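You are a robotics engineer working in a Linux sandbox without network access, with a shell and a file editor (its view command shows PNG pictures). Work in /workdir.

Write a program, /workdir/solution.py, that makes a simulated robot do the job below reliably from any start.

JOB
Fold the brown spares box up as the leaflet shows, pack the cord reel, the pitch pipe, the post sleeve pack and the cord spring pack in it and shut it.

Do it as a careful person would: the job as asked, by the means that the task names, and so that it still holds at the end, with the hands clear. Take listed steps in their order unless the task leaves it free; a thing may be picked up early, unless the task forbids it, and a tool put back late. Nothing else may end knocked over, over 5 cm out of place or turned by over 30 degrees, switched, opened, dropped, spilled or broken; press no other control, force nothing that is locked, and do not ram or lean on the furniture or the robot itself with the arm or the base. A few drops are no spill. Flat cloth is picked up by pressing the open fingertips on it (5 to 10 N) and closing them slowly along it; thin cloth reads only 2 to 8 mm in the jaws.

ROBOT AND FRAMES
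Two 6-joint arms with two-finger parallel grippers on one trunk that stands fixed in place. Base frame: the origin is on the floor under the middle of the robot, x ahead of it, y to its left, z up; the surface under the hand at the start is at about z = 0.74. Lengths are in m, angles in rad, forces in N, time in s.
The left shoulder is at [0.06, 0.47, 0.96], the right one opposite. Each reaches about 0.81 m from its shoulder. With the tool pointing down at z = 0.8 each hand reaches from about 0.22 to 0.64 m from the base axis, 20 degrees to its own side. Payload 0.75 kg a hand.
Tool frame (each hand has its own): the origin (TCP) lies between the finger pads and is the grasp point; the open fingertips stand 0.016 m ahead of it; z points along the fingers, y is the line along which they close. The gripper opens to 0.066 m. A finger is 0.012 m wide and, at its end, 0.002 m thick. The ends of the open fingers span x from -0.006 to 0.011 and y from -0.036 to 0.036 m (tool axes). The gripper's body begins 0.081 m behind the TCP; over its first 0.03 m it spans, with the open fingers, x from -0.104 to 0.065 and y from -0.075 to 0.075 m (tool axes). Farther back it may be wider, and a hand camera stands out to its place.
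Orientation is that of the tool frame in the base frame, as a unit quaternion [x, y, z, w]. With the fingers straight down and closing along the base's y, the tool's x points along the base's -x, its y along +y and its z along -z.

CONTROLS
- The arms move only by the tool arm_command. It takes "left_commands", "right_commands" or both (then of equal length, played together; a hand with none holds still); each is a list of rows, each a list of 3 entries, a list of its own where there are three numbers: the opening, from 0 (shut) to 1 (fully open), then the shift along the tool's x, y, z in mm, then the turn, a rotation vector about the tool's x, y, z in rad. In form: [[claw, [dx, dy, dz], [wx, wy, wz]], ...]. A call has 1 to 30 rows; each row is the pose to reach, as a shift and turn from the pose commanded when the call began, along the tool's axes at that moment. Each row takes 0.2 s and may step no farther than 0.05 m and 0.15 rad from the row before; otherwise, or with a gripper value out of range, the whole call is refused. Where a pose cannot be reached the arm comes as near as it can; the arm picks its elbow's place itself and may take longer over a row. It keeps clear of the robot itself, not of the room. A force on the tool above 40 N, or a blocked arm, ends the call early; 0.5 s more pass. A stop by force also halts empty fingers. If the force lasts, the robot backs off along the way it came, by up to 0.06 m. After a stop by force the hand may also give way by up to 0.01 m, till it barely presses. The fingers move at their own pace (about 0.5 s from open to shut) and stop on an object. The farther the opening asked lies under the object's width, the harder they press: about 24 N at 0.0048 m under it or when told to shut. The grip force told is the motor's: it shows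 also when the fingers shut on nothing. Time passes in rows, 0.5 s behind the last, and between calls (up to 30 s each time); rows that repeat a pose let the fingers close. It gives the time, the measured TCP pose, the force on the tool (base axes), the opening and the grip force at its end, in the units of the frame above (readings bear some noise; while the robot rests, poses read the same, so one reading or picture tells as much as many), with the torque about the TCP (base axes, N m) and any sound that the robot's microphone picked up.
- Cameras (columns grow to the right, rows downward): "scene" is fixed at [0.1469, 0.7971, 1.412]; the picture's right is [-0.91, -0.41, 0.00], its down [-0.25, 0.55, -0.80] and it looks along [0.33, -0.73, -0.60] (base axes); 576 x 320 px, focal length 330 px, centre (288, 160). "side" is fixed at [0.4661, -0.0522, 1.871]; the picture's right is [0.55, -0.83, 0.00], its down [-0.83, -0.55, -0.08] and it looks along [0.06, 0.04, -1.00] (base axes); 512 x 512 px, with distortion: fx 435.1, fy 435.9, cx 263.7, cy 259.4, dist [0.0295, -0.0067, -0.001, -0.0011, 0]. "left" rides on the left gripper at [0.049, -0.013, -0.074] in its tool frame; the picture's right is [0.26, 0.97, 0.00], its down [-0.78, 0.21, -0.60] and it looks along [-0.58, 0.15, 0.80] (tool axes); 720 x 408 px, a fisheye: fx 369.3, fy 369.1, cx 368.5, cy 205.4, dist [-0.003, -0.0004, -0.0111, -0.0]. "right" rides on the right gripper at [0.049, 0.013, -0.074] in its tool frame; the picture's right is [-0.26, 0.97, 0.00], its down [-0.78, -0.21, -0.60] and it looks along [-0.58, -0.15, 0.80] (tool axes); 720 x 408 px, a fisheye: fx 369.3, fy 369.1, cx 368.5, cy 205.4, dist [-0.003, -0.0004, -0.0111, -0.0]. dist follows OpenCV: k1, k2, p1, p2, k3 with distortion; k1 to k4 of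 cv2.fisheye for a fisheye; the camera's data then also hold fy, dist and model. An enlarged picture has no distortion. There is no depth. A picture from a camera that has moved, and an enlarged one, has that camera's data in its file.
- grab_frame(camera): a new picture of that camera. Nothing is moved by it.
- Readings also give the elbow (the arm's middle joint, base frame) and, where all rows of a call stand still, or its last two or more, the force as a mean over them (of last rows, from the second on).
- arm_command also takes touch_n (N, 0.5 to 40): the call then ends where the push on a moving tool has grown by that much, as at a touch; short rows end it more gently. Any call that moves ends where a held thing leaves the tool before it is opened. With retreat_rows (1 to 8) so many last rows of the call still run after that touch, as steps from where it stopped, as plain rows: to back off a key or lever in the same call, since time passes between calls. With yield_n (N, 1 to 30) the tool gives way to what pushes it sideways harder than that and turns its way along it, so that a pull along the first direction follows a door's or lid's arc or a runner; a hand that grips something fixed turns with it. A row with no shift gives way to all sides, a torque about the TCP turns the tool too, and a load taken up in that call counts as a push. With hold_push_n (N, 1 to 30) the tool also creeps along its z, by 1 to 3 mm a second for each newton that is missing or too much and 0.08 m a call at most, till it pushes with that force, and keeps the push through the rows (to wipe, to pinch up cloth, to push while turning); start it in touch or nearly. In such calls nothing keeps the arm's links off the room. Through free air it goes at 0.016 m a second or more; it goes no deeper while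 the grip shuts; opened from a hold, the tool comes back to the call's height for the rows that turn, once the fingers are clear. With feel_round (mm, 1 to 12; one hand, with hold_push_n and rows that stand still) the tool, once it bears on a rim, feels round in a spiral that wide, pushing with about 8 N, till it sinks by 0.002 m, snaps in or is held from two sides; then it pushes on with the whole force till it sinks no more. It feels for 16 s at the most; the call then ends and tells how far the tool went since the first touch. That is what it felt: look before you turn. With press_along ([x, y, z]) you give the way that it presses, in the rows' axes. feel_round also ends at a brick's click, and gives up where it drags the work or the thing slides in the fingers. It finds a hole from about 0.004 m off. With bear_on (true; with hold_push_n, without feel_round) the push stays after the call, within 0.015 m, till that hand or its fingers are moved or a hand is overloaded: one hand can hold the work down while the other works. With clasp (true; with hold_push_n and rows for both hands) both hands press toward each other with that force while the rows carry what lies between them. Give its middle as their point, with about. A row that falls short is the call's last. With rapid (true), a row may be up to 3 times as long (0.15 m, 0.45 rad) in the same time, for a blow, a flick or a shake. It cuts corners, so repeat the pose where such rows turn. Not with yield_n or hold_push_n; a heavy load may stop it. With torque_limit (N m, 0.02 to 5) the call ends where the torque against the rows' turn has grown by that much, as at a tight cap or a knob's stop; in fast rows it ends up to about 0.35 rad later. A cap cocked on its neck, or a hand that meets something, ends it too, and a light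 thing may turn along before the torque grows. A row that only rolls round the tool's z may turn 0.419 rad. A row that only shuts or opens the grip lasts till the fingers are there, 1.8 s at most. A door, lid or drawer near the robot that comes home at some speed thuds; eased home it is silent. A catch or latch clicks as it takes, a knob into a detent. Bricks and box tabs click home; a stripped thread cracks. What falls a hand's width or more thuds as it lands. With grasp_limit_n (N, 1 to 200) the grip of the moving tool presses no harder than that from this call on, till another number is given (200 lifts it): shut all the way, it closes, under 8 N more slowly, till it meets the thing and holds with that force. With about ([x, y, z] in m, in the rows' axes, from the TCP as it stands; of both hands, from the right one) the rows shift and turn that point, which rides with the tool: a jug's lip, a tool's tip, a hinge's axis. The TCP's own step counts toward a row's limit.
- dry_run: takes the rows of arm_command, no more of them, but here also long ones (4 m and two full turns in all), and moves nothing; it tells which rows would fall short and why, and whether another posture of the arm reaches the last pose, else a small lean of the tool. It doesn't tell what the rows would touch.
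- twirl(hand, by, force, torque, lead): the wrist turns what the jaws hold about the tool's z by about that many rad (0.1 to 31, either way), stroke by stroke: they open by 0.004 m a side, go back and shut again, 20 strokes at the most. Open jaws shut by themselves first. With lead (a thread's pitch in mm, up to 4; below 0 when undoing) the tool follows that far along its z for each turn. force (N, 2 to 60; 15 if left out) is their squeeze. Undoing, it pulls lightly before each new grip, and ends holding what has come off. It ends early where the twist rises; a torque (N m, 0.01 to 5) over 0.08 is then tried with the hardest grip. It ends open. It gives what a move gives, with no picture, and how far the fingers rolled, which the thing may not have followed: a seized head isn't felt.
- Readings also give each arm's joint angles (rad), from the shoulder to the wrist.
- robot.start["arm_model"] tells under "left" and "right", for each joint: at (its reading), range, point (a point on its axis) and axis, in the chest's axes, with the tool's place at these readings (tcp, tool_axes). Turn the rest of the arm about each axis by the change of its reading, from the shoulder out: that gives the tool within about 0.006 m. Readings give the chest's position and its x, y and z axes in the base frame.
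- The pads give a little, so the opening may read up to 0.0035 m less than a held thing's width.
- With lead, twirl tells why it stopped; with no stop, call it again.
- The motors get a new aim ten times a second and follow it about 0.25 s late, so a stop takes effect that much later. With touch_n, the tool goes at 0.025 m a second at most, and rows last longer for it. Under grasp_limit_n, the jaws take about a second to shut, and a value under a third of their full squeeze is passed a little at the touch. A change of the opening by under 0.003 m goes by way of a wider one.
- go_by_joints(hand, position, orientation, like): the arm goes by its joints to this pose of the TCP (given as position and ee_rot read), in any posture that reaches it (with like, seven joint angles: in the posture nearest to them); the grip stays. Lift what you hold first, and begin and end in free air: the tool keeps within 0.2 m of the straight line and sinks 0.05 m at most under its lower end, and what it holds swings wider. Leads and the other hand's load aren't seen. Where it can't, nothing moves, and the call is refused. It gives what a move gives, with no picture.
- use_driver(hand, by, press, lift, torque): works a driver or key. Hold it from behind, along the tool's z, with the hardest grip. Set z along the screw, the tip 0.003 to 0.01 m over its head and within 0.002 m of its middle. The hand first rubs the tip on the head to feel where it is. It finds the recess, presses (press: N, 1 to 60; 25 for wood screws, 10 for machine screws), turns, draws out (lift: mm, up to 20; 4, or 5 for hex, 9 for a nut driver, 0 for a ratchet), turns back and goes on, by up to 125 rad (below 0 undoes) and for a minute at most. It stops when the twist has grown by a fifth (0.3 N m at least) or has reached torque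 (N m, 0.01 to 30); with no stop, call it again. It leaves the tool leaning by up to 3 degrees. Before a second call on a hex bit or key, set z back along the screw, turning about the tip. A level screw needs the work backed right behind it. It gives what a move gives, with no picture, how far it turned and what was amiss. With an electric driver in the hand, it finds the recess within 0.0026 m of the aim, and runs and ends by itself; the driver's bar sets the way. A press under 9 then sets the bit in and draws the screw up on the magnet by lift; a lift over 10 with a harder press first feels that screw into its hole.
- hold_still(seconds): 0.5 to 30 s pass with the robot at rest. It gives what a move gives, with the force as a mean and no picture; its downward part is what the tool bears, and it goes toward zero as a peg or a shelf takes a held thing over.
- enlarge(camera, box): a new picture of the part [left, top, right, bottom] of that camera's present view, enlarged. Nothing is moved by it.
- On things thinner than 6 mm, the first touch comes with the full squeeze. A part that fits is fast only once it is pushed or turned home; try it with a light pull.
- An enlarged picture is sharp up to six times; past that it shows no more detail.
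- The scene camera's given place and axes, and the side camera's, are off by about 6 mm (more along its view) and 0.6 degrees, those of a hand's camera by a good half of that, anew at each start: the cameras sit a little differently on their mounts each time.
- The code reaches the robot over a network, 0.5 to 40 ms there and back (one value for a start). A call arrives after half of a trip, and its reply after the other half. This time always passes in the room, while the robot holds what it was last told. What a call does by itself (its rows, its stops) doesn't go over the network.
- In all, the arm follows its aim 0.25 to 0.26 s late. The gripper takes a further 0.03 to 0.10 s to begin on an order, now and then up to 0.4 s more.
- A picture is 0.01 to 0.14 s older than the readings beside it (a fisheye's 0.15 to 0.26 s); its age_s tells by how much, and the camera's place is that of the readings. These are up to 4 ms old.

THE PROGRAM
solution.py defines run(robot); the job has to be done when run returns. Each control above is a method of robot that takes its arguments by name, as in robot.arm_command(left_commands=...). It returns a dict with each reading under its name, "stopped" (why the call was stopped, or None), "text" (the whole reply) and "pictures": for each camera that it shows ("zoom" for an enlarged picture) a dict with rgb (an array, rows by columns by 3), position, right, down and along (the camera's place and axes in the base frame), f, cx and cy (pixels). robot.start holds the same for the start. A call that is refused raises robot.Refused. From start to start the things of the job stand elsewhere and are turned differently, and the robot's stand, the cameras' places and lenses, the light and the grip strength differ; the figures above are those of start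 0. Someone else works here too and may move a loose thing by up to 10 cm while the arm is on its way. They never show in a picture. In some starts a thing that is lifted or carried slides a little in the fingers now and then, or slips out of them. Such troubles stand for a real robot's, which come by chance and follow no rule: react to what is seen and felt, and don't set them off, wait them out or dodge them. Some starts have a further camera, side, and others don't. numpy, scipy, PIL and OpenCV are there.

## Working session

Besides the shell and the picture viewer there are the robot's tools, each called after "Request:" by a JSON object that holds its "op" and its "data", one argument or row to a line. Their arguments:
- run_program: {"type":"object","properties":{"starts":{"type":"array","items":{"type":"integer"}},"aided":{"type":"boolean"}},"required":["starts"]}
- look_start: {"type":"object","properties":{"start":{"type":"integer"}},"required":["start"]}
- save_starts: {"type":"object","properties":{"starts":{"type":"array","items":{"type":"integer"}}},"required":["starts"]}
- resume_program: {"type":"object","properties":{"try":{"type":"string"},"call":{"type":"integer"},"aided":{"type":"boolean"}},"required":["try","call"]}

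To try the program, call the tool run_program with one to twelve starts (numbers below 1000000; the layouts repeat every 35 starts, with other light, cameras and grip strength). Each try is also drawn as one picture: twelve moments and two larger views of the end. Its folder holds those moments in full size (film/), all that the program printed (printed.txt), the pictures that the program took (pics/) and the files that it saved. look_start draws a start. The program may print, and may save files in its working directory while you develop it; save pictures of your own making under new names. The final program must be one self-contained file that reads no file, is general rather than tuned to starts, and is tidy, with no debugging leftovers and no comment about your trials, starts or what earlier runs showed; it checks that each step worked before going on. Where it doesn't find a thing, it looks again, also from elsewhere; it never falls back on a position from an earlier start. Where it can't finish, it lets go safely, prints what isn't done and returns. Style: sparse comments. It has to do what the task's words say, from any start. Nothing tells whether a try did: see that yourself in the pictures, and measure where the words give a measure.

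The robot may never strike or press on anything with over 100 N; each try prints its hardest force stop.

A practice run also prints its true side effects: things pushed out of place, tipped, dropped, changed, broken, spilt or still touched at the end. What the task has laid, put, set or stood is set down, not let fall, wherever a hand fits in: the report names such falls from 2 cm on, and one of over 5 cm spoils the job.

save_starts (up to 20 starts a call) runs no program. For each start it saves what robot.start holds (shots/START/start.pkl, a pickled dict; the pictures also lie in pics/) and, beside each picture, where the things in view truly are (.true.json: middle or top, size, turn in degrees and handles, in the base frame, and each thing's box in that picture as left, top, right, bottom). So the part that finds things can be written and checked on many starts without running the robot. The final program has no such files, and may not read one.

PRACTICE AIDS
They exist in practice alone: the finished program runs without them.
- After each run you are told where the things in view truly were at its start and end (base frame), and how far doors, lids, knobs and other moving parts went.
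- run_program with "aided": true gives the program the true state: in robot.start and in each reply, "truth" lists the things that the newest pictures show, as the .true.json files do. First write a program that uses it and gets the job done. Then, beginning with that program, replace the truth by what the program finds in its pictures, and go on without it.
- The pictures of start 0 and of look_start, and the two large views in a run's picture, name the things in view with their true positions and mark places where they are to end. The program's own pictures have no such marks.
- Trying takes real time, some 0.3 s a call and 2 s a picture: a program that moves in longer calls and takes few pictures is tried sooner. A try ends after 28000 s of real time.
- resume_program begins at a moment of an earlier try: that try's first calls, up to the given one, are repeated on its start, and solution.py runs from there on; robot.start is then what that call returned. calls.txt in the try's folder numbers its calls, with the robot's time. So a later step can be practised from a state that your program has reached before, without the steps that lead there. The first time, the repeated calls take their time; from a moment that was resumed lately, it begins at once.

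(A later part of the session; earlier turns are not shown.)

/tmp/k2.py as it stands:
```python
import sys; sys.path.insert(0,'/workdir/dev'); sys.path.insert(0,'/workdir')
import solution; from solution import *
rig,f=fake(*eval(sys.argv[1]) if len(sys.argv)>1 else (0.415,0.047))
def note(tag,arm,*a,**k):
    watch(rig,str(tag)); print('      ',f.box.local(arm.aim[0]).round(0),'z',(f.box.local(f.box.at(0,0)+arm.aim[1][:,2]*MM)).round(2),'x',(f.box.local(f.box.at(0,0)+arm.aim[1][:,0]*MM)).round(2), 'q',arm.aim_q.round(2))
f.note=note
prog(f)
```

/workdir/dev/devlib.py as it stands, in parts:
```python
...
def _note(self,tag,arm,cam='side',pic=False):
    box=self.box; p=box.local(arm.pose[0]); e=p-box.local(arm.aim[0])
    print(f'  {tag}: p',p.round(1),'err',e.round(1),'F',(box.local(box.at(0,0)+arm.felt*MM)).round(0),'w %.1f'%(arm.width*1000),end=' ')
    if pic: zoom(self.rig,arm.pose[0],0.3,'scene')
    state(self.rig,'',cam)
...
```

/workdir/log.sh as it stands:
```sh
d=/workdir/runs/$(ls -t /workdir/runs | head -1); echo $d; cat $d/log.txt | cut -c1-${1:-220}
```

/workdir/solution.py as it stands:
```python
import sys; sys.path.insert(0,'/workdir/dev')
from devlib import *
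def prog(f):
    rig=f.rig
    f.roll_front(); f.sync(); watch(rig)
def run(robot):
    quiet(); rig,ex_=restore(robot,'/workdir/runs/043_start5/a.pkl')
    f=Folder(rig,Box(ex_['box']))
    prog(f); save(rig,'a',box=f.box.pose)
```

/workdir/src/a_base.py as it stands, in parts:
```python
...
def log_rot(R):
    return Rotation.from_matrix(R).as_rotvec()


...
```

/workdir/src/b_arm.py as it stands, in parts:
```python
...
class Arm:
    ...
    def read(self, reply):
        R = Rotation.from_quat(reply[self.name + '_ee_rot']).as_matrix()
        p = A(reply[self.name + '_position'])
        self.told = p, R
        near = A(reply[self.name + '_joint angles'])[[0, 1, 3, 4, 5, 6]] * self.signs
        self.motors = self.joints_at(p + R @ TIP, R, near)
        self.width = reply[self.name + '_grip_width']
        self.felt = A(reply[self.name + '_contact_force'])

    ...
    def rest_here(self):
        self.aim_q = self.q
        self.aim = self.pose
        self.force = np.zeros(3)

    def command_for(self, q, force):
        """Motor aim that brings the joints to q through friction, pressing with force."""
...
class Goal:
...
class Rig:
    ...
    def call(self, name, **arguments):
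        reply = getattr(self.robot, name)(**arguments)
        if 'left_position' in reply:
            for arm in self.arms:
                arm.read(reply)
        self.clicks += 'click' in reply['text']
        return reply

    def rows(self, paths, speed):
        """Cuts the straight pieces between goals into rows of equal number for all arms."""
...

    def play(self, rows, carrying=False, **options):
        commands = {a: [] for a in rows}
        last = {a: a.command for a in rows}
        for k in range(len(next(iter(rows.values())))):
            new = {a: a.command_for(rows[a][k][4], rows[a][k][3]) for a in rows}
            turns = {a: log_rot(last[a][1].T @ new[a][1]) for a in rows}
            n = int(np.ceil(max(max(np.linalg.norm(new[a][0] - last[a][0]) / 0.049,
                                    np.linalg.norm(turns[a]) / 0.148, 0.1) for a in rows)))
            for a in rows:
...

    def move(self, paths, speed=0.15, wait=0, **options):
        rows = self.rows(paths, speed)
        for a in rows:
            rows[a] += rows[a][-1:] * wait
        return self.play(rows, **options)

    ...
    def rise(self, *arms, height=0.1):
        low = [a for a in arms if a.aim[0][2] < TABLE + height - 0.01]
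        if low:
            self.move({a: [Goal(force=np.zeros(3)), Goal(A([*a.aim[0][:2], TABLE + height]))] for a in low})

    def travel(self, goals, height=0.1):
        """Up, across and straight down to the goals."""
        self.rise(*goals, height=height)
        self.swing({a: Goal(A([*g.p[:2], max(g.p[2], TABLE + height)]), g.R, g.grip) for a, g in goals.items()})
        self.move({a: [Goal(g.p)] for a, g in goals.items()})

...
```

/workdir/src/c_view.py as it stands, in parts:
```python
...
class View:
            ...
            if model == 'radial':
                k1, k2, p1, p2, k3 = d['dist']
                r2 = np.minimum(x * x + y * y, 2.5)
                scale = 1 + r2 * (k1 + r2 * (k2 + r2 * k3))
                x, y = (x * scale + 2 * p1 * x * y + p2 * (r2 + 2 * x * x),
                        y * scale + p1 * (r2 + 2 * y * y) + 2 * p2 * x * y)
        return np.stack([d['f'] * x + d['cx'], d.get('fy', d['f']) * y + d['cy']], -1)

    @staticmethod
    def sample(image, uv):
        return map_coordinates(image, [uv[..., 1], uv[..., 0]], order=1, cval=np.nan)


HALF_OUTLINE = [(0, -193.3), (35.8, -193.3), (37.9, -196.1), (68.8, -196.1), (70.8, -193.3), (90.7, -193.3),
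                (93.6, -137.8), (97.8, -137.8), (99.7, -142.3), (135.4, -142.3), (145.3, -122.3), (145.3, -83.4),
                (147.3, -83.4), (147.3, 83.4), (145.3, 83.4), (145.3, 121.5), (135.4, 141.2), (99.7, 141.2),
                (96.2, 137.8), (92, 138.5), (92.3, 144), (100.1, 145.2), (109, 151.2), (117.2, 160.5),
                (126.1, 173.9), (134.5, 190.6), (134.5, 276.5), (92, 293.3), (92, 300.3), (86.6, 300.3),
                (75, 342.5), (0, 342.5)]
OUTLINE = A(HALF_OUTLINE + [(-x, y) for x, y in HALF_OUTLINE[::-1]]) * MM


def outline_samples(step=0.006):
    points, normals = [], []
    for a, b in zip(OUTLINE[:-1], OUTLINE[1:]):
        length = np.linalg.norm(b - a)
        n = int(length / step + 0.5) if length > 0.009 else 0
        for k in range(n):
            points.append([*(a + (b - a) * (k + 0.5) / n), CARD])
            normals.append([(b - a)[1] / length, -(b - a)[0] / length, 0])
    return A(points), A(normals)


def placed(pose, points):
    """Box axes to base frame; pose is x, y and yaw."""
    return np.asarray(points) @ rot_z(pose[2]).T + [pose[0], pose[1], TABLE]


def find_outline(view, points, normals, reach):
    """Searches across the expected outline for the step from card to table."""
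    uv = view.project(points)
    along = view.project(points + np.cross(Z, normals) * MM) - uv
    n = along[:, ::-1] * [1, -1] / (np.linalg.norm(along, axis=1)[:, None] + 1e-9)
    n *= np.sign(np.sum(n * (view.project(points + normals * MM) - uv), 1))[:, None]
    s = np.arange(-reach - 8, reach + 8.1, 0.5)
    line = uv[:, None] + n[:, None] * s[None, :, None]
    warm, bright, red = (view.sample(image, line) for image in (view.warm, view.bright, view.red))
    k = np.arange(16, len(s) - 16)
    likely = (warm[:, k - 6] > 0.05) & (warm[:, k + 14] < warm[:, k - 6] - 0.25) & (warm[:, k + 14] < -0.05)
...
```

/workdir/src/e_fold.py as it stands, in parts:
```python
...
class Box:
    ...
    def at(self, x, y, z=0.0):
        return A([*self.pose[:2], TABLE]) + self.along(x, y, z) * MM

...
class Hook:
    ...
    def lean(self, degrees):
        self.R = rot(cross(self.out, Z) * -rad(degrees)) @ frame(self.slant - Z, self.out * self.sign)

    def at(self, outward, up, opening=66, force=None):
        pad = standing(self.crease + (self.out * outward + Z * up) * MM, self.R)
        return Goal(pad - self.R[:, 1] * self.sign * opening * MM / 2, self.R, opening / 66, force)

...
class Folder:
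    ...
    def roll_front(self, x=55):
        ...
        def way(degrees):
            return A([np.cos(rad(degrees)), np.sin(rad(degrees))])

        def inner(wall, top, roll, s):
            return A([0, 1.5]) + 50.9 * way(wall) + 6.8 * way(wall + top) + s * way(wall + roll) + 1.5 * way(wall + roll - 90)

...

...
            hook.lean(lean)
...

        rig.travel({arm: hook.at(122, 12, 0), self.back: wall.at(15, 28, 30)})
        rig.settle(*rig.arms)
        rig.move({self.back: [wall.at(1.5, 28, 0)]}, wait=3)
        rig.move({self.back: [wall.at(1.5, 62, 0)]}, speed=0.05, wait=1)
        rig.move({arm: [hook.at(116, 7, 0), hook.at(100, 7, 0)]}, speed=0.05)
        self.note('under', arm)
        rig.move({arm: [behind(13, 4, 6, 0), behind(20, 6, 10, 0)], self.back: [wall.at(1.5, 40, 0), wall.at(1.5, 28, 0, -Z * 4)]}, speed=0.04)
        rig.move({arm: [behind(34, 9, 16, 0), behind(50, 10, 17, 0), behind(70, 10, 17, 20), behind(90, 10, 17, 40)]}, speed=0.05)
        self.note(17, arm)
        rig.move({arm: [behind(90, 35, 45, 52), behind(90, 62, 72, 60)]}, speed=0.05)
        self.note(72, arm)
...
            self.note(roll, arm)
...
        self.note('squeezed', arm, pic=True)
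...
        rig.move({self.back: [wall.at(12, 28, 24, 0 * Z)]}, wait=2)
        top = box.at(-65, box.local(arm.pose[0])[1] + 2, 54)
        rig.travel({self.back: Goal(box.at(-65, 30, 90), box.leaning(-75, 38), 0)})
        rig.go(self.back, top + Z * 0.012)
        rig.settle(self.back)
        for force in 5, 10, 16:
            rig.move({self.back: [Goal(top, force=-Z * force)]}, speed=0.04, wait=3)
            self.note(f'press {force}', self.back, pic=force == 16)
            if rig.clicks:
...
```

```bash
cd /workdir
python3 - <<'E'
p='/workdir/src/e_fold.py'; s=open(p).read()
old=s[s.index("        def astride(top, roll):"):s.index("        rig.travel({arm: hook.at(122, 12, 0)")]
new='''        def astride(top, roll, lean):
            tip, across = inner(90, top, roll, 38), way(-lean)
            corner = A([1.5, 53.5]) - tip
            opening = max((1.5 - tip[0]) / across[0], corner @ across - 0.08 * corner @ way(90 - lean))
            hook.lean(lean)
            return hook.at(*(tip + across * opening), opening, -Z * 3)

'''
s=s.replace(old,new)
s=s.replace("""        for top, roll in (85, 96), (92, 120), (92, 140), (85, 152), (70, 168):
            rig.move({arm: [astride(top, roll)]}, speed=0.05)""","""        for top, roll, lean in (85, 96, 30), (92, 120, 10), (92, 138, -8), (85, 150, -14), (68, 168, -14):
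            rig.move({arm: [astride(top, roll, lean)]}, speed=0.05)""")
s=s.replace("""        hook.lean(3)
        rig.move({arm: [hook.at(1.5, 19, 10, 0 * Z), Goal(grip=0)]}, speed=0.05, wait=4, grasp_limit_n=10)
        self.note('squeezed', arm, pic=True)
""","""        rig.move({arm: [astride(68, 180, -12), Goal(grip=0, force=0 * Z)]}, speed=0.05, wait=4, grasp_limit_n=12)
        self.note('squeezed', arm, pic=True)
        hook.lean(-3)
        rig.move({arm: [hook.at(-3.5, 17, 0)]}, speed=0.05, wait=2)
        self.note('level', arm)
""")
open(p,'w').write(s)
E
python3 /tmp/k2.py
```

```text
  watch under {'hands': 9000, 'plat': 152, '-foot': -547, 'body z': 24, 'elbow': 86, 'q4': 86}
       [  55. -187.    8.] z [ 0.    0.71 -0.71] x [-1.  0.  0.] q [-0.2   0.73  1.78 -1.16  0.86  0.7 ]
  watch 17 {'hands': 9000, 'plat': 210, '-foot': -546, 'body z': 28, 'elbow': 86, 'q4': 83}
       [ 55. -90.  82.] z [ 0.    0.71 -0.71] x [-1.  0.  0.] q [-0.41  0.62  1.66 -1.07  0.83  0.34]
  watch 72 {'hands': 88, 'plat': 210, '-foot': -546, 'body z': 62, 'elbow': 161, 'q4': 78}
       [ 55. -67.  49.] z [ 0.    0.71 -0.71] x [-1.  0.  0.] q [-0.46  0.72  1.61 -1.13  0.78  0.38]
  watch 96 {'hands': 69, 'plat': 210, '-foot': -546, 'body z': 62, 'elbow': 149, 'q4': 75}
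       [ 55. -65.  38.] z [ 0.    0.5  -0.87] x [-1.  0.  0.] q [-0.54  0.72  1.49 -0.67  0.76 -0.08]
  watch 120 {'hands': 34, 'plat': 210, '-foot': -546, 'body z': 62, 'elbow': 126, 'q4': 78}
       [ 55. -67.  31.] z [ 0.    0.17 -0.98] x [-1.  0.  0.] q [-0.66  0.8   1.26 -0.17  0.98 -0.57]
  watch 138 {'hands': 24, 'plat': 210, '-foot': -546, 'body z': 62, 'elbow': 96, 'q4': 105}
       [ 55. -71.  28.] z [-0.   -0.14 -0.99] x [-1.  0.  0.] q [-0.75  0.96  0.96  0.11  1.32 -0.78]
  watch 150 {'hands': 24, 'plat': 210, '-foot': -546, 'body z': 62, 'elbow': 84, 'q4': 138}
       [ 55. -76.  25.] z [-0.   -0.24 -0.97] x [-1.  0.  0.] q [-0.77  1.03  0.84  0.18  1.44 -0.81]
  watch 168 {'hands': 28, 'plat': 210, '-foot': -546, 'body z': 62, 'elbow': 89, 'q4': 141}
       [ 55. -82.  21.] z [-0.   -0.24 -0.97] x [-1.  0.  0.] q [-0.76  1.01  0.89  0.18  1.41 -0.8 ]
  watch squeezed {'hands': 37, 'plat': 210, '-foot': -546, 'body z': 62, 'elbow': 96, 'q4': 135}
       [ 55. -86.  19.] z [-0.   -0.21 -0.98] x [-1.  0.  0.] q [-0.75  0.98  0.96  0.16  1.35 -0.79]
  watch level {'hands': 41, 'plat': 210, '-foot': -546, 'body z': 62, 'elbow': 104, 'q4': 116}
       [ 55. -83.  17.] z [-0.   -0.05 -1.  ] x [-1.  0.  0.] q [-0.7   0.89  1.12  0.04  1.16 -0.72]
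  watch press 5 {'hands': 14, 'plat': 81, '-foot': -544, 'body z': 62, 'elbow': 86, 'q4': 35}
       [-65. -80.  54.] z [ 0.16 -0.59 -0.79] x [-0.2   0.76 -0.62] q [ 1.07  0.88  1.16  0.33  0.46 -0.48]
  watch press 10 {'hands': 23, 'plat': 81, '-foot': -523, 'body z': 85, 'elbow': 116, 'q4': 46}
       [-65. -80.  54.] z [ 0.16 -0.59 -0.79] x [-0.2   0.76 -0.62] q [ 1.07  0.88  1.16  0.33  0.46 -0.48]
  watch press 16 {'hands': 23, 'plat': 81, '-foot': -523, 'body z': 85, 'elbow': 116, 'q4': 46}
       [-65. -80.  54.] z [ 0.16 -0.59 -0.79] x [-0.2   0.76 -0.62] q [ 1.07  0.88  1.16  0.33  0.46 -0.48]
  watch off {'hands': 29, 'plat': 86, '-foot': -523, 'body z': 97, 'elbow': 116, 'q4': 37}
       [ 55. -83.  17.] z [-0.   -0.05 -1.  ] x [-1.  0.  0.] q [-0.7   0.89  1.12  0.04  1.16 -0.72]
  watch open {'hands': 89, 'plat': 104, '-foot': -522, 'body z': 106, 'elbow': 112, 'q4': 117}
       [ 55. -83.  19.] z [-0.   -0.05 -1.  ] x [-1.  0.  0.] q [-0.71  0.89  1.12  0.04  1.17 -0.72]
  watch  {'hands': 60, 'plat': 104, '-foot': -522, 'body z': 105, 'elbow': 96, 'q4': 121}
```

Request:
{"op": "resume_program", "data": {
  "try": "043_start5",
  "call": 173,
  "aided": true
}}

```text
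start 5: the program crashed; ended at 240 s after 18 calls; force stops 0; side effects: spares box front is still touched; spares box inner is still touched; spares box left side is still touched; picture: runs/047_start5/film.png
truly, at the start (base frame, m): brown spares box middle [0.419, 0.119, 0.741], turned -172.0 degrees; cord reel middle [0.348, 0.378, 0.751], turned 176.0 degrees; brown spares box inside top [0.419, 0.117, 0.743], turned -172.0 degrees; pitch pipe middle [0.539, 0.362, 0.749], turned -23.0 degrees; post sleeve pack middle [0.317, -0.304, 0.75], turned -81.0 degrees; cord spring pack middle [0.388, -0.306, 0.749], turned -107.0 degrees; brown spares box right lid wing middle [0.34, -0.117, 0.741], turned to 0.0 degrees (shut 90.0, open 0.0); brown spares box right back ear middle [0.314, -0.009, 0.741], turned to 0.0 degrees (shut 90.0, open 0.0); brown spares box lid middle [0.45, -0.098, 0.741], turned to 0.0 degrees (shut 90.0, open 0.0); brown spares box back wall middle [0.435, 0.008, 0.741], turned to -0.0 degrees (shut 90.0, open 0.0); brown spares box front wall middle [0.403, 0.23, 0.741], turned to -0.0 degrees (shut 90.0, open 0.0); brown spares box wall top middle [0.398, 0.259, 0.741], turned to -0.0 degrees (shut 90.0, open 0.0); brown spares box right front ear middle [0.282, 0.213, 0.741], turned to -0.0 degrees (shut 90.0, open 0.0); brown spares box inner wall middle [0.394, 0.287, 0.741], turned to -0.0 degrees (shut 90.0, open 0.0); brown spares box lid flap middle [0.465, -0.199, 0.741], turned to 0.0 degrees (shut 90.0, open 0.0); brown spares box right side middle [0.298, 0.102, 0.741], turned to 0.0 degrees (shut 90.0, open 0.0)
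truly, at the end (base frame, m): brown spares box middle [0.422, 0.045, 0.741], turned -178.0 degrees; cord reel middle [0.348, 0.378, 0.751], turned 176.0 degrees; brown spares box inside top [0.422, 0.043, 0.743], turned -178.0 degrees; pitch pipe middle [0.539, 0.362, 0.749], turned -23.0 degrees; post sleeve pack middle [0.302, -0.305, 0.75], turned -68.0 degrees; cord spring pack middle [0.392, -0.334, 0.749], turned -91.0 degrees; brown spares box left front ear middle [0.487, 0.129, 0.767], turned to 92.4 degrees (shut 90.0, open 0.0); brown spares box left side middle [0.518, 0.048, 0.767], turned to 90.6 degrees (shut 90.0, open 0.0); brown spares box wall top middle [0.42, 0.128, 0.792], turned to 96.1 degrees (shut 90.0, open 0.0); brown spares box inner wall middle [0.421, 0.101, 0.783], turned to 13.1 degrees (shut 90.0, open 0.0); brown spares box front wall middle [0.42, 0.131, 0.767], turned to 90.3 degrees (shut 90.0, open 0.0); brown spares box left back ear middle [0.529, -0.063, 0.767], turned to -13.7 degrees (shut 90.0, open 0.0); brown spares box back wall middle [0.426, -0.067, 0.742], turned to 0.1 degrees (shut 90.0, open 0.0); brown spares box right front ear middle [0.353, 0.126, 0.767], turned to 90.4 degrees (shut 90.0, open 0.0); brown spares box right side middle [0.326, 0.042, 0.767], turned to 90.1 degrees (shut 90.0, open 0.0); brown spares box left lid wing middle [0.541, -0.174, 0.742], turned to 0.4 degrees (shut 90.0, open 0.0)
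truly, parts that move: brown spares box right lid wing turns from 90 (shut) to 0 (open) degrees: 0 at the start, 0 to 0 on the way, 0 at the end; brown spares box right back ear turns from 90 (shut) to 0 (open) degrees: 0 at the start, -34.8 to 0 on the way, -34.8 at the end; brown spares box lid turns from 90 (shut) to 0 (open) degrees: 0 at the start, 0 to 0 on the way, 0 at the end; brown spares box back wall turns from 90 (shut) to 0 (open) degrees: -0 at the start, -0.2 to 0.4 on the way, 0.1 at the end; brown spares box front wall turns from 90 (shut) to 0 (open) degrees: -0 at the start, -0.2 to 90.5 on the way, 90.3 at the end; brown spares box wall top turns from 90 (shut) to 0 (open) degrees: -0 at the start, -0 to 96.1 on the way, 96.1 at the end; brown spares box right front ear turns from 90 (shut) to 0 (open) degrees: -0 at the start, -0 to 91.4 on the way, 90.4 at the end; brown spares box inner wall turns from 90 (shut) to 0 (open) degrees: -0 at the start, -0 to 13.7 on the way, 13.1 at the end
Traceback (most recent call last):
  File "solution.py", line 9, in run
    prog(f); save(rig,'a',box=f.box.pose)
    ~~~~^^^
  File "solution.py", line 5, in prog
    f.roll_front(); f.sync(); watch(rig)
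    ~~~~~~~~~~~~^^
  File "<string>", line 695, in roll_front
  File "<string>", line 278, in move
  File "/workdir/dev/devlib.py", line 97, in _watched
    return _play(self,rows,**k)
  File "<string>", line 256, in play
  File "<string>", line 196, in call
  File "/workdir/dev/devlib.py", line 16, in f
    s.n+=1; r=getattr(s.r,name)(**k); s.note(r); return r
              ~~~~~~~~~~~~~~~~~^^^^^
Refused: row 1 steps farther than a row can; nothing moved
```

```bash
cd /workdir; ./log.sh
```

```text
/workdir/runs/047_start5
  under: p [  57.7 -188.8    6.4] err [ 2.7 -2.2 -2. ] F [-5. -4.  3.] w 0.0 [182]  | RS=88.6 LS=83.0 RFE=89.0 LFE=92.2 LBE=-13.8 | box [0.421, 0.044, 0.756] -179.0 7
  17: p [ 57.7 -93.   82.2] err [ 2.7 -2.8 -0. ] F [-7. -6.  3.] w 39.8 [185]  | RS=88.6 LS=89.5 RFE=89.6 LFE=92.2 LBE=-13.7 FW=89.3 WT=7.2 IW=6.3 | box [0.421, 0.045, 0.741] -178.0 0
  72: p [ 58.5 -65.2  54. ] err [3.5 1.8 5.3] F [-6. -3.  7.] w 60.6 [187]  | RS=88.6 LS=89.5 RFE=91.4 LFE=92.3 LBE=-13.7 FW=90.5 WT=50.1 IW=13.7 | box [0.421, 0.045, 0.741] -178.0 0
  96: p [ 59.1 -67.2  36.4] err [ 4.1 -2.2 -1.7] F [-4. -4.  5.] w 54.0 [189]  | RS=89.0 LS=89.5 RFE=90.0 LFE=92.3 LBE=-13.7 FW=90.5 WT=85.3 IW=11.9 | box [0.422, 0.045, 0.741] -178.0 0
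   >> 190 stopped in row 4 (left hand): the held thing left the tool; the commanded pose is now the measured one
```

```bash
cd /workdir; python3 - <<'E'
p='/workdir/src/b_arm.py'; s=open(p).read()
old=s[s.index("    def play(self, rows"):s.index("    def move(self, paths")]
new='''    @staticmethod
    def small_steps(commands):
        steps = {a: [] for a in commands}
        last = {a: a.command for a in commands}
        for row in zip(*commands.values()):
            new = dict(zip(commands, row))
            turns = {a: log_rot(last[a][1].T @ new[a][1]) for a in new}
            n = int(np.ceil(max(max(np.linalg.norm(new[a][0] - last[a][0]) / 0.049,
                                    np.linalg.norm(turns[a]) / 0.148, 0.1) for a in new)))
            for a, (p, _, grip) in new.items():
                steps[a] += [(last[a][0] + (p - last[a][0]) * s, last[a][1] @ rot(turns[a] * s), grip)
                             for s in np.arange(1, n + 1) / n]
            last = new
        return steps

    def play(self, rows, carrying=False, **options):
        """Returns why the move was stopped, or None. Card that gives way under a finger does not end it."""
        commands = {a: [(*a.command_for(q, force), grip) for _, _, grip, force, q in rows[a]] for a in rows}
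        for a in rows:
            p, R, a.grip, a.force, _ = rows[a][-1]
            a.aim = p, R
        for _ in range(40):
            commands = self.small_steps(commands)
            total = len(next(iter(commands.values())))
            if not total:
                break
            done = int(np.ceil(total / np.ceil(total / 22)))
            arguments = {}
            for a, path in commands.items():
                p0, R0 = a.command
                arguments[a.name + '_commands'] = [[float(grip), (R0.T @ (p - p0) / MM).tolist(), log_rot(R0.T @ R).tolist()]
                                                   for p, R, grip in path[:done]]
                a.command = path[done - 1][:2]
            reply = self.call('arm_command', **arguments, **options)
            stopped = reply['stopped']
            short = [a for a in commands if f'{a.name} hand out of reach' in reply['text']]
            if stopped and 'left the tool' in stopped and not carrying:
                done = int(re.search(r'in row (\\d+)', reply['text']).group(1)) - 1
                for a in self.arms:
                    commands.setdefault(a, [(*a.command, a.grip)] * total)
                    a.command = a.told
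            elif stopped or short:
                for a in self.arms if stopped else short:
                    a.command = a.told
                    a.way[:] = 0
                    a.rest_here()
                return stopped or 'out of reach'
            commands = {a: path[done:] for a, path in commands.items()}
        return None

'''
s=s.replace(old,new); open(p,'w').write(s)
E
python3 /tmp/k2.py | grep -c watch
```

```text
16
```

Request:
{"op": "resume_program", "data": {
  "try": "043_start5",
  "call": 173,
  "aided": true
}}

```text
start 5: the program ran to its end; ended at 267 s after 51 calls; force stops 0; side effects: none; picture: runs/048_start5/film.png
truly, at the start (base frame, m): brown spares box middle [0.419, 0.119, 0.741], turned -172.0 degrees; cord reel middle [0.348, 0.378, 0.751], turned 176.0 degrees; brown spares box inside top [0.419, 0.117, 0.743], turned -172.0 degrees; pitch pipe middle [0.539, 0.362, 0.749], turned -23.0 degrees; post sleeve pack middle [0.317, -0.304, 0.75], turned -81.0 degrees; cord spring pack middle [0.388, -0.306, 0.749], turned -107.0 degrees; brown spares box right lid wing middle [0.34, -0.117, 0.741], turned to 0.0 degrees (shut 90.0, open 0.0); brown spares box right back ear middle [0.314, -0.009, 0.741], turned to 0.0 degrees (shut 90.0, open 0.0); brown spares box lid middle [0.45, -0.098, 0.741], turned to 0.0 degrees (shut 90.0, open 0.0); brown spares box back wall middle [0.435, 0.008, 0.741], turned to -0.0 degrees (shut 90.0, open 0.0); brown spares box front wall middle [0.403, 0.23, 0.741], turned to -0.0 degrees (shut 90.0, open 0.0); brown spares box wall top middle [0.398, 0.259, 0.741], turned to -0.0 degrees (shut 90.0, open 0.0); brown spares box right front ear middle [0.282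, 0.213, 0.741], turned to -0.0 degrees (shut 90.0, open 0.0); brown spares box inner wall middle [0.394, 0.287, 0.741], turned to -0.0 degrees (shut 90.0, open 0.0); brown spares box lid flap middle [0.465, -0.199, 0.741], turned to 0.0 degrees (shut 90.0, open 0.0); brown spares box right side middle [0.298, 0.102, 0.741], turned to 0.0 degrees (shut 90.0, open 0.0)
truly, at the end (base frame, m): brown spares box middle [0.414, 0.029, 0.741], turned -180.0 degrees; cord reel middle [0.348, 0.378, 0.751], turned 176.0 degrees; brown spares box inside top [0.414, 0.027, 0.743], turned -180.0 degrees; pitch pipe middle [0.539, 0.362, 0.749], turned -23.0 degrees; post sleeve pack middle [0.302, -0.305, 0.75], turned -68.0 degrees; cord spring pack middle [0.39, -0.346, 0.749], turned -90.0 degrees; brown spares box inner wall middle [0.414, 0.125, 0.803], turned to 36.1 degrees (shut 90.0, open 0.0); brown spares box left front ear middle [0.483, 0.113, 0.769], turned to 89.0 degrees (shut 90.0, open 0.0); brown spares box right side middle [0.318, 0.028, 0.767], turned to 89.9 degrees (shut 90.0, open 0.0); brown spares box wall top middle [0.414, 0.146, 0.785], turned to 56.4 degrees (shut 90.0, open 0.0); brown spares box front wall middle [0.414, 0.131, 0.762], turned to 51.7 degrees (shut 90.0, open 0.0); brown spares box left side middle [0.512, 0.029, 0.767], turned to 86.3 degrees (shut 90.0, open 0.0); brown spares box right back ear middle [0.302, -0.078, 0.767], turned to -34.7 degrees (shut 90.0, open 0.0); brown spares box right front ear middle [0.347, 0.112, 0.767], turned to 88.9 degrees (shut 90.0, open 0.0); brown spares box back wall middle [0.415, -0.083, 0.741], turned to -0.0 degrees (shut 90.0, open 0.0); brown spares box left back ear middle [0.52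, -0.082, 0.767], turned to -13.7 degrees (shut 90.0, open 0.0)
truly, parts that move: brown spares box right lid wing turns from 90 (shut) to 0 (open) degrees: 0 at the start, 0 to 0 on the way, 0 at the end; brown spares box right back ear turns from 90 (shut) to 0 (open) degrees: 0 at the start, -34.8 to 0 on the way, -34.7 at the end; brown spares box lid turns from 90 (shut) to 0 (open) degrees: 0 at the start, 0 to 0 on the way, 0 at the end; brown spares box back wall turns from 90 (shut) to 0 (open) degrees: -0 at the start, -0.2 to 0.5 on the way, -0 at the end; brown spares box front wall turns from 90 (shut) to 0 (open) degrees: -0 at the start, -0 to 90.5 on the way, 51.7 at the end; brown spares box wall top turns from 90 (shut) to 0 (open) degrees: -0 at the start, -0 to 97.9 on the way, 56.4 at the end; brown spares box right front ear turns from 90 (shut) to 0 (open) degrees: -0 at the start, -0 to 91.1 on the way, 88.9 at the end; brown spares box inner wall turns from 90 (shut) to 0 (open) degrees: -0 at the start, -0 to 63.9 on the way, 36.1 at the end
```

```bash
cd /workdir; ./log.sh
```

```text
/workdir/runs/048_start5
  under: p [  57.6 -188.     7.2] err [ 2.6 -1.4 -1.3] F [-5. -6.  3.] w 0.0 [182]  | RS=88.7 LS=82.4 RFE=89.0 LFE=92.2 LBE=-13.8 | box [0.419, 0.043, 0.756] -178.0 7
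  17: p [ 57.5 -92.4  82.8] err [ 2.5 -2.2  0.6] F [-5. -5.  3.] w 39.8 [185]  | RS=88.7 LS=89.6 RFE=89.5 LFE=92.2 LBE=-13.8 FW=88.9 WT=7.6 IW=6.7 | box [0.42, 0.044, 0.741] -178.0 0
  72: p [ 58.4 -64.9  54.9] err [3.4 2.2 6.2] F [-6. -3.  7.] w 60.6 [187]  | RS=88.6 LS=89.6 RFE=91.1 LFE=92.3 LBE=-13.8 FW=90.5 WT=48.6 IW=13.8 | box [0.42, 0.044, 0.741] -178.0 0
  96: p [ 58.6 -65.6  37.5] err [ 3.6 -0.6 -0.7] F [-4. -3.  5.] w 54.0 [189]  | RS=88.9 LS=89.5 RFE=90.4 LFE=92.3 LBE=-13.8 FW=90.4 WT=83.4 IW=12.0 | box [0.42, 0.044, 0.741] -178.0 0
  120: p [ 59.1 -65.7  32.3] err [4.1 1.5 1.2] F [-6. -5.  6.] w 43.0 [191]  | RS=90.1 LS=90.4 RFE=90.5 LFE=92.6 LBE=-13.7 FW=90.0 WT=97.9 IW=19.7 | box [0.421, 0.044, 0.741] -178.0 0
   >> 192 stopped in row 4 (left hand): the held thing left the tool; the commanded pose is now the measured one
  138: p [ 58.3 -69.8  30.1] err [3.3 1.6 2.4] F [-7. -8.  3.] w 37.2 [194]  | RS=90.1 LS=90.3 RFE=89.7 LFE=91.7 LBE=-13.7 FW=90.2 WT=97.8 IW=35.0 | box [0.42, 0.046, 0.741] -178.0 0
  150: p [ 58.3 -72.6  28.6] err [3.3 3.2 3.2] F [-6. -7.  4.] w 34.6 [196]  | RS=90.1 LS=90.2 RFE=89.7 LFE=91.3 LBE=-13.7 FW=90.2 WT=97.9 IW=43.4 | box [0.42, 0.046, 0.741] -178.0 0
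  168: p [ 58.8 -77.8  27.4] err [3.8 4.2 6. ] F [8. 7. 1.] w 24.2 [198]  | RS=90.1 LS=90.2 RFE=90.0 LFE=90.9 LBE=-13.7 FW=90.4 WT=97.5 IW=59.5 | box [0.42, 0.046, 0.741] -178.0 0
  squeezed: p [ 57.6 -79.1  27.2] err [2.6 6.5 8.3] F [ 6.  7. -1.] w 22.5 [201]  | RS=90.1 LS=90.1 RFE=89.7 LFE=90.2 LBE=-13.7 FW=90.2 WT=96.9 IW=60.6 | box [0.419, 0.047, 0.741] -178.0 0
  level: p [ 57.6 -79.   25.7] err [2.6 4.1 8.6] F [8. 8. 1.] w 20.2 [203]  | RS=90.1 LS=90.1 RFE=89.6 LFE=89.6 LBE=-13.7 FW=89.7 WT=96.7 IW=61.6 | box [0.419, 0.047, 0.741] -178.0 0
  press 5: p [-68.6 -71.8  38.2] err [ -3.6   5.4 -15.8] F [0. 1. 3.] w 0.0 [212]  | RS=90.1 LS=90.1 RFE=89.6 LFE=89.6 RBE=-34.7 LBE=-13.7 FW=88.8 WT=96.4 IW=63.3 | box [0.419, 0.048, 0.742] -178.0 0
  press 10: p [-70.7 -68.4  29.3] err [ -5.7   8.8 -24.7] F [ 2. -4.  5.] w 0.0 [214]  | RS=90.0 LS=90.1 RFE=89.5 LFE=89.6 RBE=-34.7 LBE=-13.7 FW=88.8 WT=96.3 IW=63.4 | box [0.419, 0.048, 0.742] -178.0 0
  press 16: p [-69.2 -66.3  27.2] err [ -4.2  10.8 -26.8] F [ 6. -7. 10.] w 0.0 [217]  | RS=89.8 LS=90.1 RFE=89.5 LFE=89.6 RBE=-34.7 LBE=-13.7 FW=88.8 WT=96.1 IW=63.6 | box [0.419, 0.048, 0.742] -178.0 0
  off: p [ 57.2 -80.6  26. ] err [2.2 2.5 8.9] F [ 2.  3. -0.] w 19.5 [219]  | RS=89.9 LS=90.1 RFE=89.5 LFE=89.6 RBE=-34.7 LBE=-13.7 FW=88.8 WT=95.9 IW=63.9 | box [0.419, 0.048, 0.742] -178.0 0
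  open: p [ 57.5 -82.   27.7] err [2.5 0.6 8.2] F [-4. -4. -0.] w 24.4 [221]  | RS=89.9 LS=89.6 RFE=89.5 LFE=89.7 RBE=-34.7 LBE=-13.7 FW=88.6 WT=94.2 IW=58.3 BW=0.5 | box [0.418, 0.052, 0.742] -178.0 1
[224] sync | RS=89.9 LS=86.3 RFE=88.9 LFE=89.0 RBE=-34.7 LBE=-13.7 FW=51.7 WT=56.4 IW=36.1 | box [0.414, 0.029, 0.741] -180.0 0
  watch  {'hands': 12, 'plat': 81, '-foot': -548, 'body z': 24, 'elbow': 80, 'q4': 37}
saved a at call 224
```

```bash
cd /workdir; python3 - <<'E'
p='/workdir/src/b_arm.py'; s=open(p).read()
s=s.replace("        self.felt = A(","        self.squeeze = reply.get(self.name + '_finger_force', 0)\n        self.felt = A("); open(p,'w').write(s)
p='/workdir/dev/devlib.py'; s=open(p).read()
s=s.replace("""'w %.1f'%(arm.width*1000),end=' ')""","""'w %.1f N %.0f'%(arm.width*1000,arm.squeeze),end=' ')"""); open(p,'w').write(s)
p='/workdir/src/e_fold.py'; s=open(p).read()
s=s.replace("""        def astride(top, roll, lean):
            tip, across = inner(90, top, roll, 38), way(-lean)""","""        def astride(top, roll, lean, s):
            tip, across = inner(90, top, roll, s), way(-lean)""")
old=s[s.index("        for top, roll, lean in (85, 96, 30)"):s.index("        rig.move({self.back: [wall.at(12, 28, 24")]
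new='''        for top, roll, lean, s in (85, 96, 32, 40), (96, 120, 18, 43), (96, 140, 5, 45), (96, 155, -2, 46):
            rig.move({arm: [astride(top, roll, lean, s)]}, speed=0.05)
            self.note(roll, arm)
        hook.lean(-4)
        rig.move({arm: [hook.at(1.5, 11, 16, -Z * 2), Goal(hook.at(1.5, 11, 10).p, grip=0, force=0 * Z)]}, speed=0.05, wait=4)
        self.note('squeezed', arm, pic=True)
        if not rig.clicks:
            rig.move({arm: [Goal(grip=12 / 66)]}, wait=3)
            self.note('eased', arm)
            rig.move({arm: [Goal(grip=0)]}, wait=4, grasp_limit_n=8)
            self.note('light', arm)
'''
s=s.replace(old,new); open(p,'w').write(s)
E
python3 /tmp/k2.py | grep watch
```

```text
  watch under {'hands': 9000, 'plat': 152, '-foot': -547, 'body z': 24, 'elbow': 86, 'q4': 86}
  watch 17 {'hands': 9000, 'plat': 210, '-foot': -546, 'body z': 28, 'elbow': 86, 'q4': 83}
  watch 72 {'hands': 88, 'plat': 210, '-foot': -546, 'body z': 62, 'elbow': 161, 'q4': 78}
  watch 96 {'hands': 72, 'plat': 210, '-foot': -546, 'body z': 62, 'elbow': 151, 'q4': 74}
  watch 120 {'hands': 52, 'plat': 210, '-foot': -546, 'body z': 62, 'elbow': 137, 'q4': 76}
  watch 140 {'hands': 36, 'plat': 210, '-foot': -546, 'body z': 62, 'elbow': 120, 'q4': 90}
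  watch 155 {'hands': 38, 'plat': 210, '-foot': -546, 'body z': 62, 'elbow': 109, 'q4': 109}
  watch squeezed {'hands': 44, 'plat': 210, '-foot': -546, 'body z': 62, 'elbow': 109, 'q4': 117}
  watch eased {'hands': 46, 'plat': 210, '-foot': -546, 'body z': 62, 'elbow': 110, 'q4': 117}
  watch light {'hands': 46, 'plat': 210, '-foot': -546, 'body z': 62, 'elbow': 110, 'q4': 117}
  watch press 5 {'hands': 11, 'plat': 81, '-foot': -544, 'body z': 62, 'elbow': 86, 'q4': 35}
  watch press 10 {'hands': 24, 'plat': 81, '-foot': -526, 'body z': 85, 'elbow': 116, 'q4': 47}
  watch press 16 {'hands': 24, 'plat': 81, '-foot': -526, 'body z': 85, 'elbow': 116, 'q4': 47}
  watch off {'hands': 32, 'plat': 86, '-foot': -526, 'body z': 96, 'elbow': 116, 'q4': 37}
  watch open {'hands': 87, 'plat': 104, '-foot': -522, 'body z': 105, 'elbow': 110, 'q4': 119}
  watch  {'hands': 59, 'plat': 104, '-foot': -522, 'body z': 104, 'elbow': 94, 'q4': 123}
```

Request:
{"op": "resume_program", "data": {
  "try": "043_start5",
  "call": 173,
  "aided": true
}}

```text
start 5: the program ran to its end; ended at 266 s after 49 calls; force stops 0; side effects: none; picture: runs/049_start5/film.png
truly, at the start (base frame, m): brown spares box middle [0.419, 0.119, 0.741], turned -172.0 degrees; cord reel middle [0.348, 0.378, 0.751], turned 176.0 degrees; brown spares box inside top [0.419, 0.117, 0.743], turned -172.0 degrees; pitch pipe middle [0.539, 0.362, 0.749], turned -23.0 degrees; post sleeve pack middle [0.317, -0.304, 0.75], turned -81.0 degrees; cord spring pack middle [0.388, -0.306, 0.749], turned -107.0 degrees; brown spares box right lid wing middle [0.34, -0.117, 0.741], turned to 0.0 degrees (shut 90.0, open 0.0); brown spares box right back ear middle [0.314, -0.009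, 0.741], turned to 0.0 degrees (shut 90.0, open 0.0); brown spares box lid middle [0.45, -0.098, 0.741], turned to 0.0 degrees (shut 90.0, open 0.0); brown spares box back wall middle [0.435, 0.008, 0.741], turned to -0.0 degrees (shut 90.0, open 0.0); brown spares box front wall middle [0.403, 0.23, 0.741], turned to -0.0 degrees (shut 90.0, open 0.0); brown spares box wall top middle [0.398, 0.259, 0.741], turned to -0.0 degrees (shut 90.0, open 0.0); brown spares box right front ear middle [0.282, 0.213, 0.741], turned to -0.0 degrees (shut 90.0, open 0.0); brown spares box inner wall middle [0.394, 0.287, 0.741], turned to -0.0 degrees (shut 90.0, open 0.0); brown spares box lid flap middle [0.465, -0.199, 0.741], turned to 0.0 degrees (shut 90.0, open 0.0); brown spares box right side middle [0.298, 0.102, 0.741], turned to 0.0 degrees (shut 90.0, open 0.0)
truly, at the end (base frame, m): brown spares box middle [0.42, 0.026, 0.741], turned 180.0 degrees; cord reel middle [0.348, 0.378, 0.751], turned 176.0 degrees; brown spares box inside top [0.42, 0.025, 0.743], turned 180.0 degrees; pitch pipe middle [0.539, 0.362, 0.749], turned -23.0 degrees; post sleeve pack middle [0.302, -0.305, 0.75], turned -68.0 degrees; cord spring pack middle [0.389, -0.348, 0.749], turned -90.0 degrees; brown spares box inner wall middle [0.421, 0.119, 0.794], turned to 61.8 degrees (shut 90.0, open 0.0); brown spares box left front ear middle [0.49, 0.11, 0.769], turned to 88.0 degrees (shut 90.0, open 0.0); brown spares box wall top middle [0.421, 0.144, 0.785], turned to 53.3 degrees (shut 90.0, open 0.0); brown spares box right side middle [0.323, 0.027, 0.767], turned to 88.2 degrees (shut 90.0, open 0.0); brown spares box front wall middle [0.421, 0.129, 0.762], turned to 51.2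 degrees (shut 90.0, open 0.0); brown spares box left side middle [0.519, 0.026, 0.767], turned to 86.3 degrees (shut 90.0, open 0.0); brown spares box right back ear middle [0.306, -0.08, 0.766], turned to -34.7 degrees (shut 90.0, open 0.0); brown spares box right front ear middle [0.353, 0.111, 0.768], turned to 88.2 degrees (shut 90.0, open 0.0); brown spares box back wall middle [0.42, -0.086, 0.741], turned to 0.0 degrees (shut 90.0, open 0.0); brown spares box left back ear middle [0.525, -0.085, 0.767], turned to -13.7 degrees (shut 90.0, open 0.0)
truly, parts that move: brown spares box right lid wing turns from 90 (shut) to 0 (open) degrees: 0 at the start, 0 to 0 on the way, 0 at the end; brown spares box right back ear turns from 90 (shut) to 0 (open) degrees: 0 at the start, -34.8 to 0 on the way, -34.7 at the end; brown spares box lid turns from 90 (shut) to 0 (open) degrees: 0 at the start, 0 to 0 on the way, 0 at the end; brown spares box back wall turns from 90 (shut) to 0 (open) degrees: -0 at the start, -0.1 to 0.8 on the way, 0 at the end; brown spares box front wall turns from 90 (shut) to 0 (open) degrees: -0 at the start, -0 to 90.6 on the way, 51.2 at the end; brown spares box wall top turns from 90 (shut) to 0 (open) degrees: -0 at the start, -0 to 98.3 on the way, 53.3 at the end; brown spares box right front ear turns from 90 (shut) to 0 (open) degrees: -0 at the start, -0 to 92.7 on the way, 88.2 at the end; brown spares box inner wall turns from 90 (shut) to 0 (open) degrees: -0 at the start, -0 to 105.5 on the way, 61.8 at the end
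```

```bash
cd /workdir; ./log.sh
```

```text
/workdir/runs/049_start5
  under: p [  56.8 -188.6    6.4] err [ 1.8 -2.  -2.1] F [-5. -5.  3.] w 0.0 N 17 [182]  | RS=88.6 LS=83.0 RFE=89.0 LFE=92.2 LBE=-13.8 FW=0.6 | box [0.423, 0.044, 0.757] -179.0 7
  17: p [ 56.6 -92.5  81.8] err [ 1.6 -2.3 -0.4] F [-5. -5.  3.] w 39.8 N 0 [185]  | RS=88.6 LS=89.8 RFE=89.6 LFE=92.2 LBE=-13.7 FW=89.9 WT=7.0 IW=6.1 | box [0.423, 0.045, 0.741] -179.0 0
  72: p [ 56.8 -64.9  53.9] err [1.8 2.2 5.2] F [-5. -4.  7.] w 60.5 N 2 [187]  | RS=88.6 LS=89.8 RFE=91.2 LFE=92.3 LBE=-13.7 FW=90.5 WT=50.2 IW=13.6 | box [0.423, 0.045, 0.741] -179.0 0
  96: p [ 57.  -65.1  34.7] err [ 2.  -1.1 -1.6] F [-5. -4.  6.] w 57.0 N 1 [189]  | RS=89.0 LS=89.7 RFE=89.9 LFE=92.3 LBE=-13.7 FW=90.4 WT=84.8 IW=12.2 | box [0.423, 0.045, 0.741] -179.0 0
  120: p [ 55.9 -63.4  22.5] err [ 0.9  1.6 -2. ] F [-6. -4.  5.] w 48.2 N 4 [191]  | RS=90.5 LS=90.5 RFE=92.7 LFE=93.0 LBE=-13.7 FW=90.6 WT=98.3 IW=23.2 | box [0.423, 0.045, 0.741] -178.0 0
  140: p [ 56.3 -66.9  16.2] err [ 1.3  2.  -0.5] F [-8. -6.  7.] w 38.6 N 1 [193]  | RS=90.5 LS=90.5 RFE=92.2 LFE=92.4 LBE=-13.7 FW=90.5 WT=98.3 IW=41.8 | box [0.424, 0.045, 0.741] -178.0 0
  155: p [ 56.8 -71.5  10.3] err [ 1.8  2.  -0.9] F [-8. -7.  5.] w 29.3 N 2 [195]  | RS=90.5 LS=90.4 RFE=91.8 LFE=91.9 LBE=-13.7 FW=90.5 WT=98.0 IW=57.6 | box [0.424, 0.045, 0.741] -178.0 0
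  squeezed: p [ 55.3 -77.9  10.4] err [ 0.3  5.3 -0.4] F [ 8. 10.  0.] w 21.7 N 20 [198]  | RS=90.5 LS=90.4 RFE=89.6 LFE=89.6 LBE=-13.7 FW=88.7 WT=84.8 IW=80.0 | box [0.422, 0.047, 0.741] -179.0 0
  eased: p [ 56.1 -82.   11.3] err [1.1 1.1 0.5] F [ 5.  4. -1.] w 13.9 N 9 [200]  | RS=90.5 LS=90.5 RFE=89.6 LFE=89.7 LBE=-13.7 FW=89.4 WT=70.8 IW=103.3 | box [0.423, 0.048, 0.741] -179.0 0
  light: p [ 56.1 -82.   11.3] err [1.1 1.1 0.5] F [ 5.  5. -2.] w 13.9 N 10 [202]  | RS=90.5 LS=90.5 RFE=89.6 LFE=89.6 LBE=-13.7 FW=89.4 WT=70.7 IW=103.5 | box [0.423, 0.048, 0.741] -179.0 0
  press 5: p [-66.1 -80.2  52.1] err [-1.1 -0.  -1.9] F [ 2. -2.  8.] w 0.0 N 18 [210]  | RS=90.5 LS=90.4 RFE=89.6 LFE=89.6 RBE=-34.7 LBE=-13.7 FW=89.5 WT=70.3 IW=104.6 | box [0.423, 0.049, 0.742] -179.0 0
  press 10: p [-66.1 -78.9  50.7] err [-1.1  1.3 -3.3] F [ 2. -2. 14.] w 0.0 N 18 [212]  | RS=90.5 LS=90.4 RFE=89.6 LFE=89.6 RBE=-34.7 LBE=-13.7 FW=89.5 WT=70.3 IW=104.6 | box [0.423, 0.049, 0.742] -179.0 0
  press 16: p [-67.4 -68.2  28.8] err [ -2.4  12.  -25.2] F [ 6. -7. 11.] w 0.0 N 18 [215]  | RS=88.1 LS=88.7 RFE=89.7 LFE=89.6 RBE=-34.7 LBE=-13.7 FW=89.6 WT=69.9 IW=105.3 | box [0.423, 0.049, 0.742] -179.0 0
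  off: p [ 57.  -82.9  12.2] err [2.  0.2 1.4] F [ 3.  2. -1.] w 13.0 N 7 [217]  | RS=88.1 LS=88.3 RFE=89.8 LFE=89.6 RBE=-34.7 LBE=-13.7 FW=89.6 WT=69.9 IW=105.5 | box [0.422, 0.049, 0.742] -179.0 0
  open: p [ 57.2 -83.3  16.6] err [ 2.2 -0.7 -2.7] F [-2. -0. -4.] w 24.1 N 1 [219]  | RS=88.2 LS=88.2 RFE=89.5 LFE=89.5 RBE=-34.7 LBE=-13.7 FW=88.5 WT=71.5 IW=90.8 BW=0.8 | box [0.423, 0.054, 0.744] -179.0 1
[222] sync | RS=88.2 LS=86.3 RFE=88.2 LFE=88.0 RBE=-34.7 LBE=-13.7 FW=51.2 WT=53.3 IW=61.8 | box [0.42, 0.026, 0.741] 180.0 0
  watch  {'hands': 10, 'plat': 81, '-foot': -548, 'body z': 24, 'elbow': 80, 'q4': 37}
saved a at call 222
```

```bash
cd /workdir
python3 - <<'E'
p='/workdir/src/e_fold.py'; s=open(p).read()
old=s[s.index("        hook.lean(-4)\n"):]
new='''        hook.lean(-5)
        rig.move({arm: [hook.at(1.5, 11, 27, 0 * Z)]}, speed=0.05)
        hook.lean(3)
        rig.move({arm: [Goal(grip=0), Goal(hook.at(1.5, 11, 10).p, hook.R)]}, speed=0.03, wait=2)
        self.note('squeezed', arm)
        for k in range(3):
            rig.move({arm: [Goal()]}, wait=3)
            self.note('more', arm)
            if arm.width < 0.0105:
                break
        if not rig.clicks:
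            hook.lean(-4)
            rig.move({arm: [Goal(R=hook.R)]}, speed=0.03, wait=2)
            self.note('rocked', arm)
        for limit in 12, 8, 5:
            if not rig.clicks:
                rig.move({arm: [Goal(force=-Z * 6)]}, wait=5, grasp_limit_n=limit)
                self.note(f'eased {limit}', arm, pic=limit == 5)
        rig.move({arm: [hook.at(8, 14, 24, 0 * Z)]}, wait=3, grasp_limit_n=200)
        self.note('open', arm)
        rig.move({arm: [hook.at(8, 20, 60)], self.back: [wall.at(12, 28, 24, 0 * Z)]}, wait=3)
        rig.rise(*rig.arms)
'''
s=s.replace(old,new); open(p,'w').write(s)
E
python3 /tmp/k2.py | grep -c watch
```

```text
15
```

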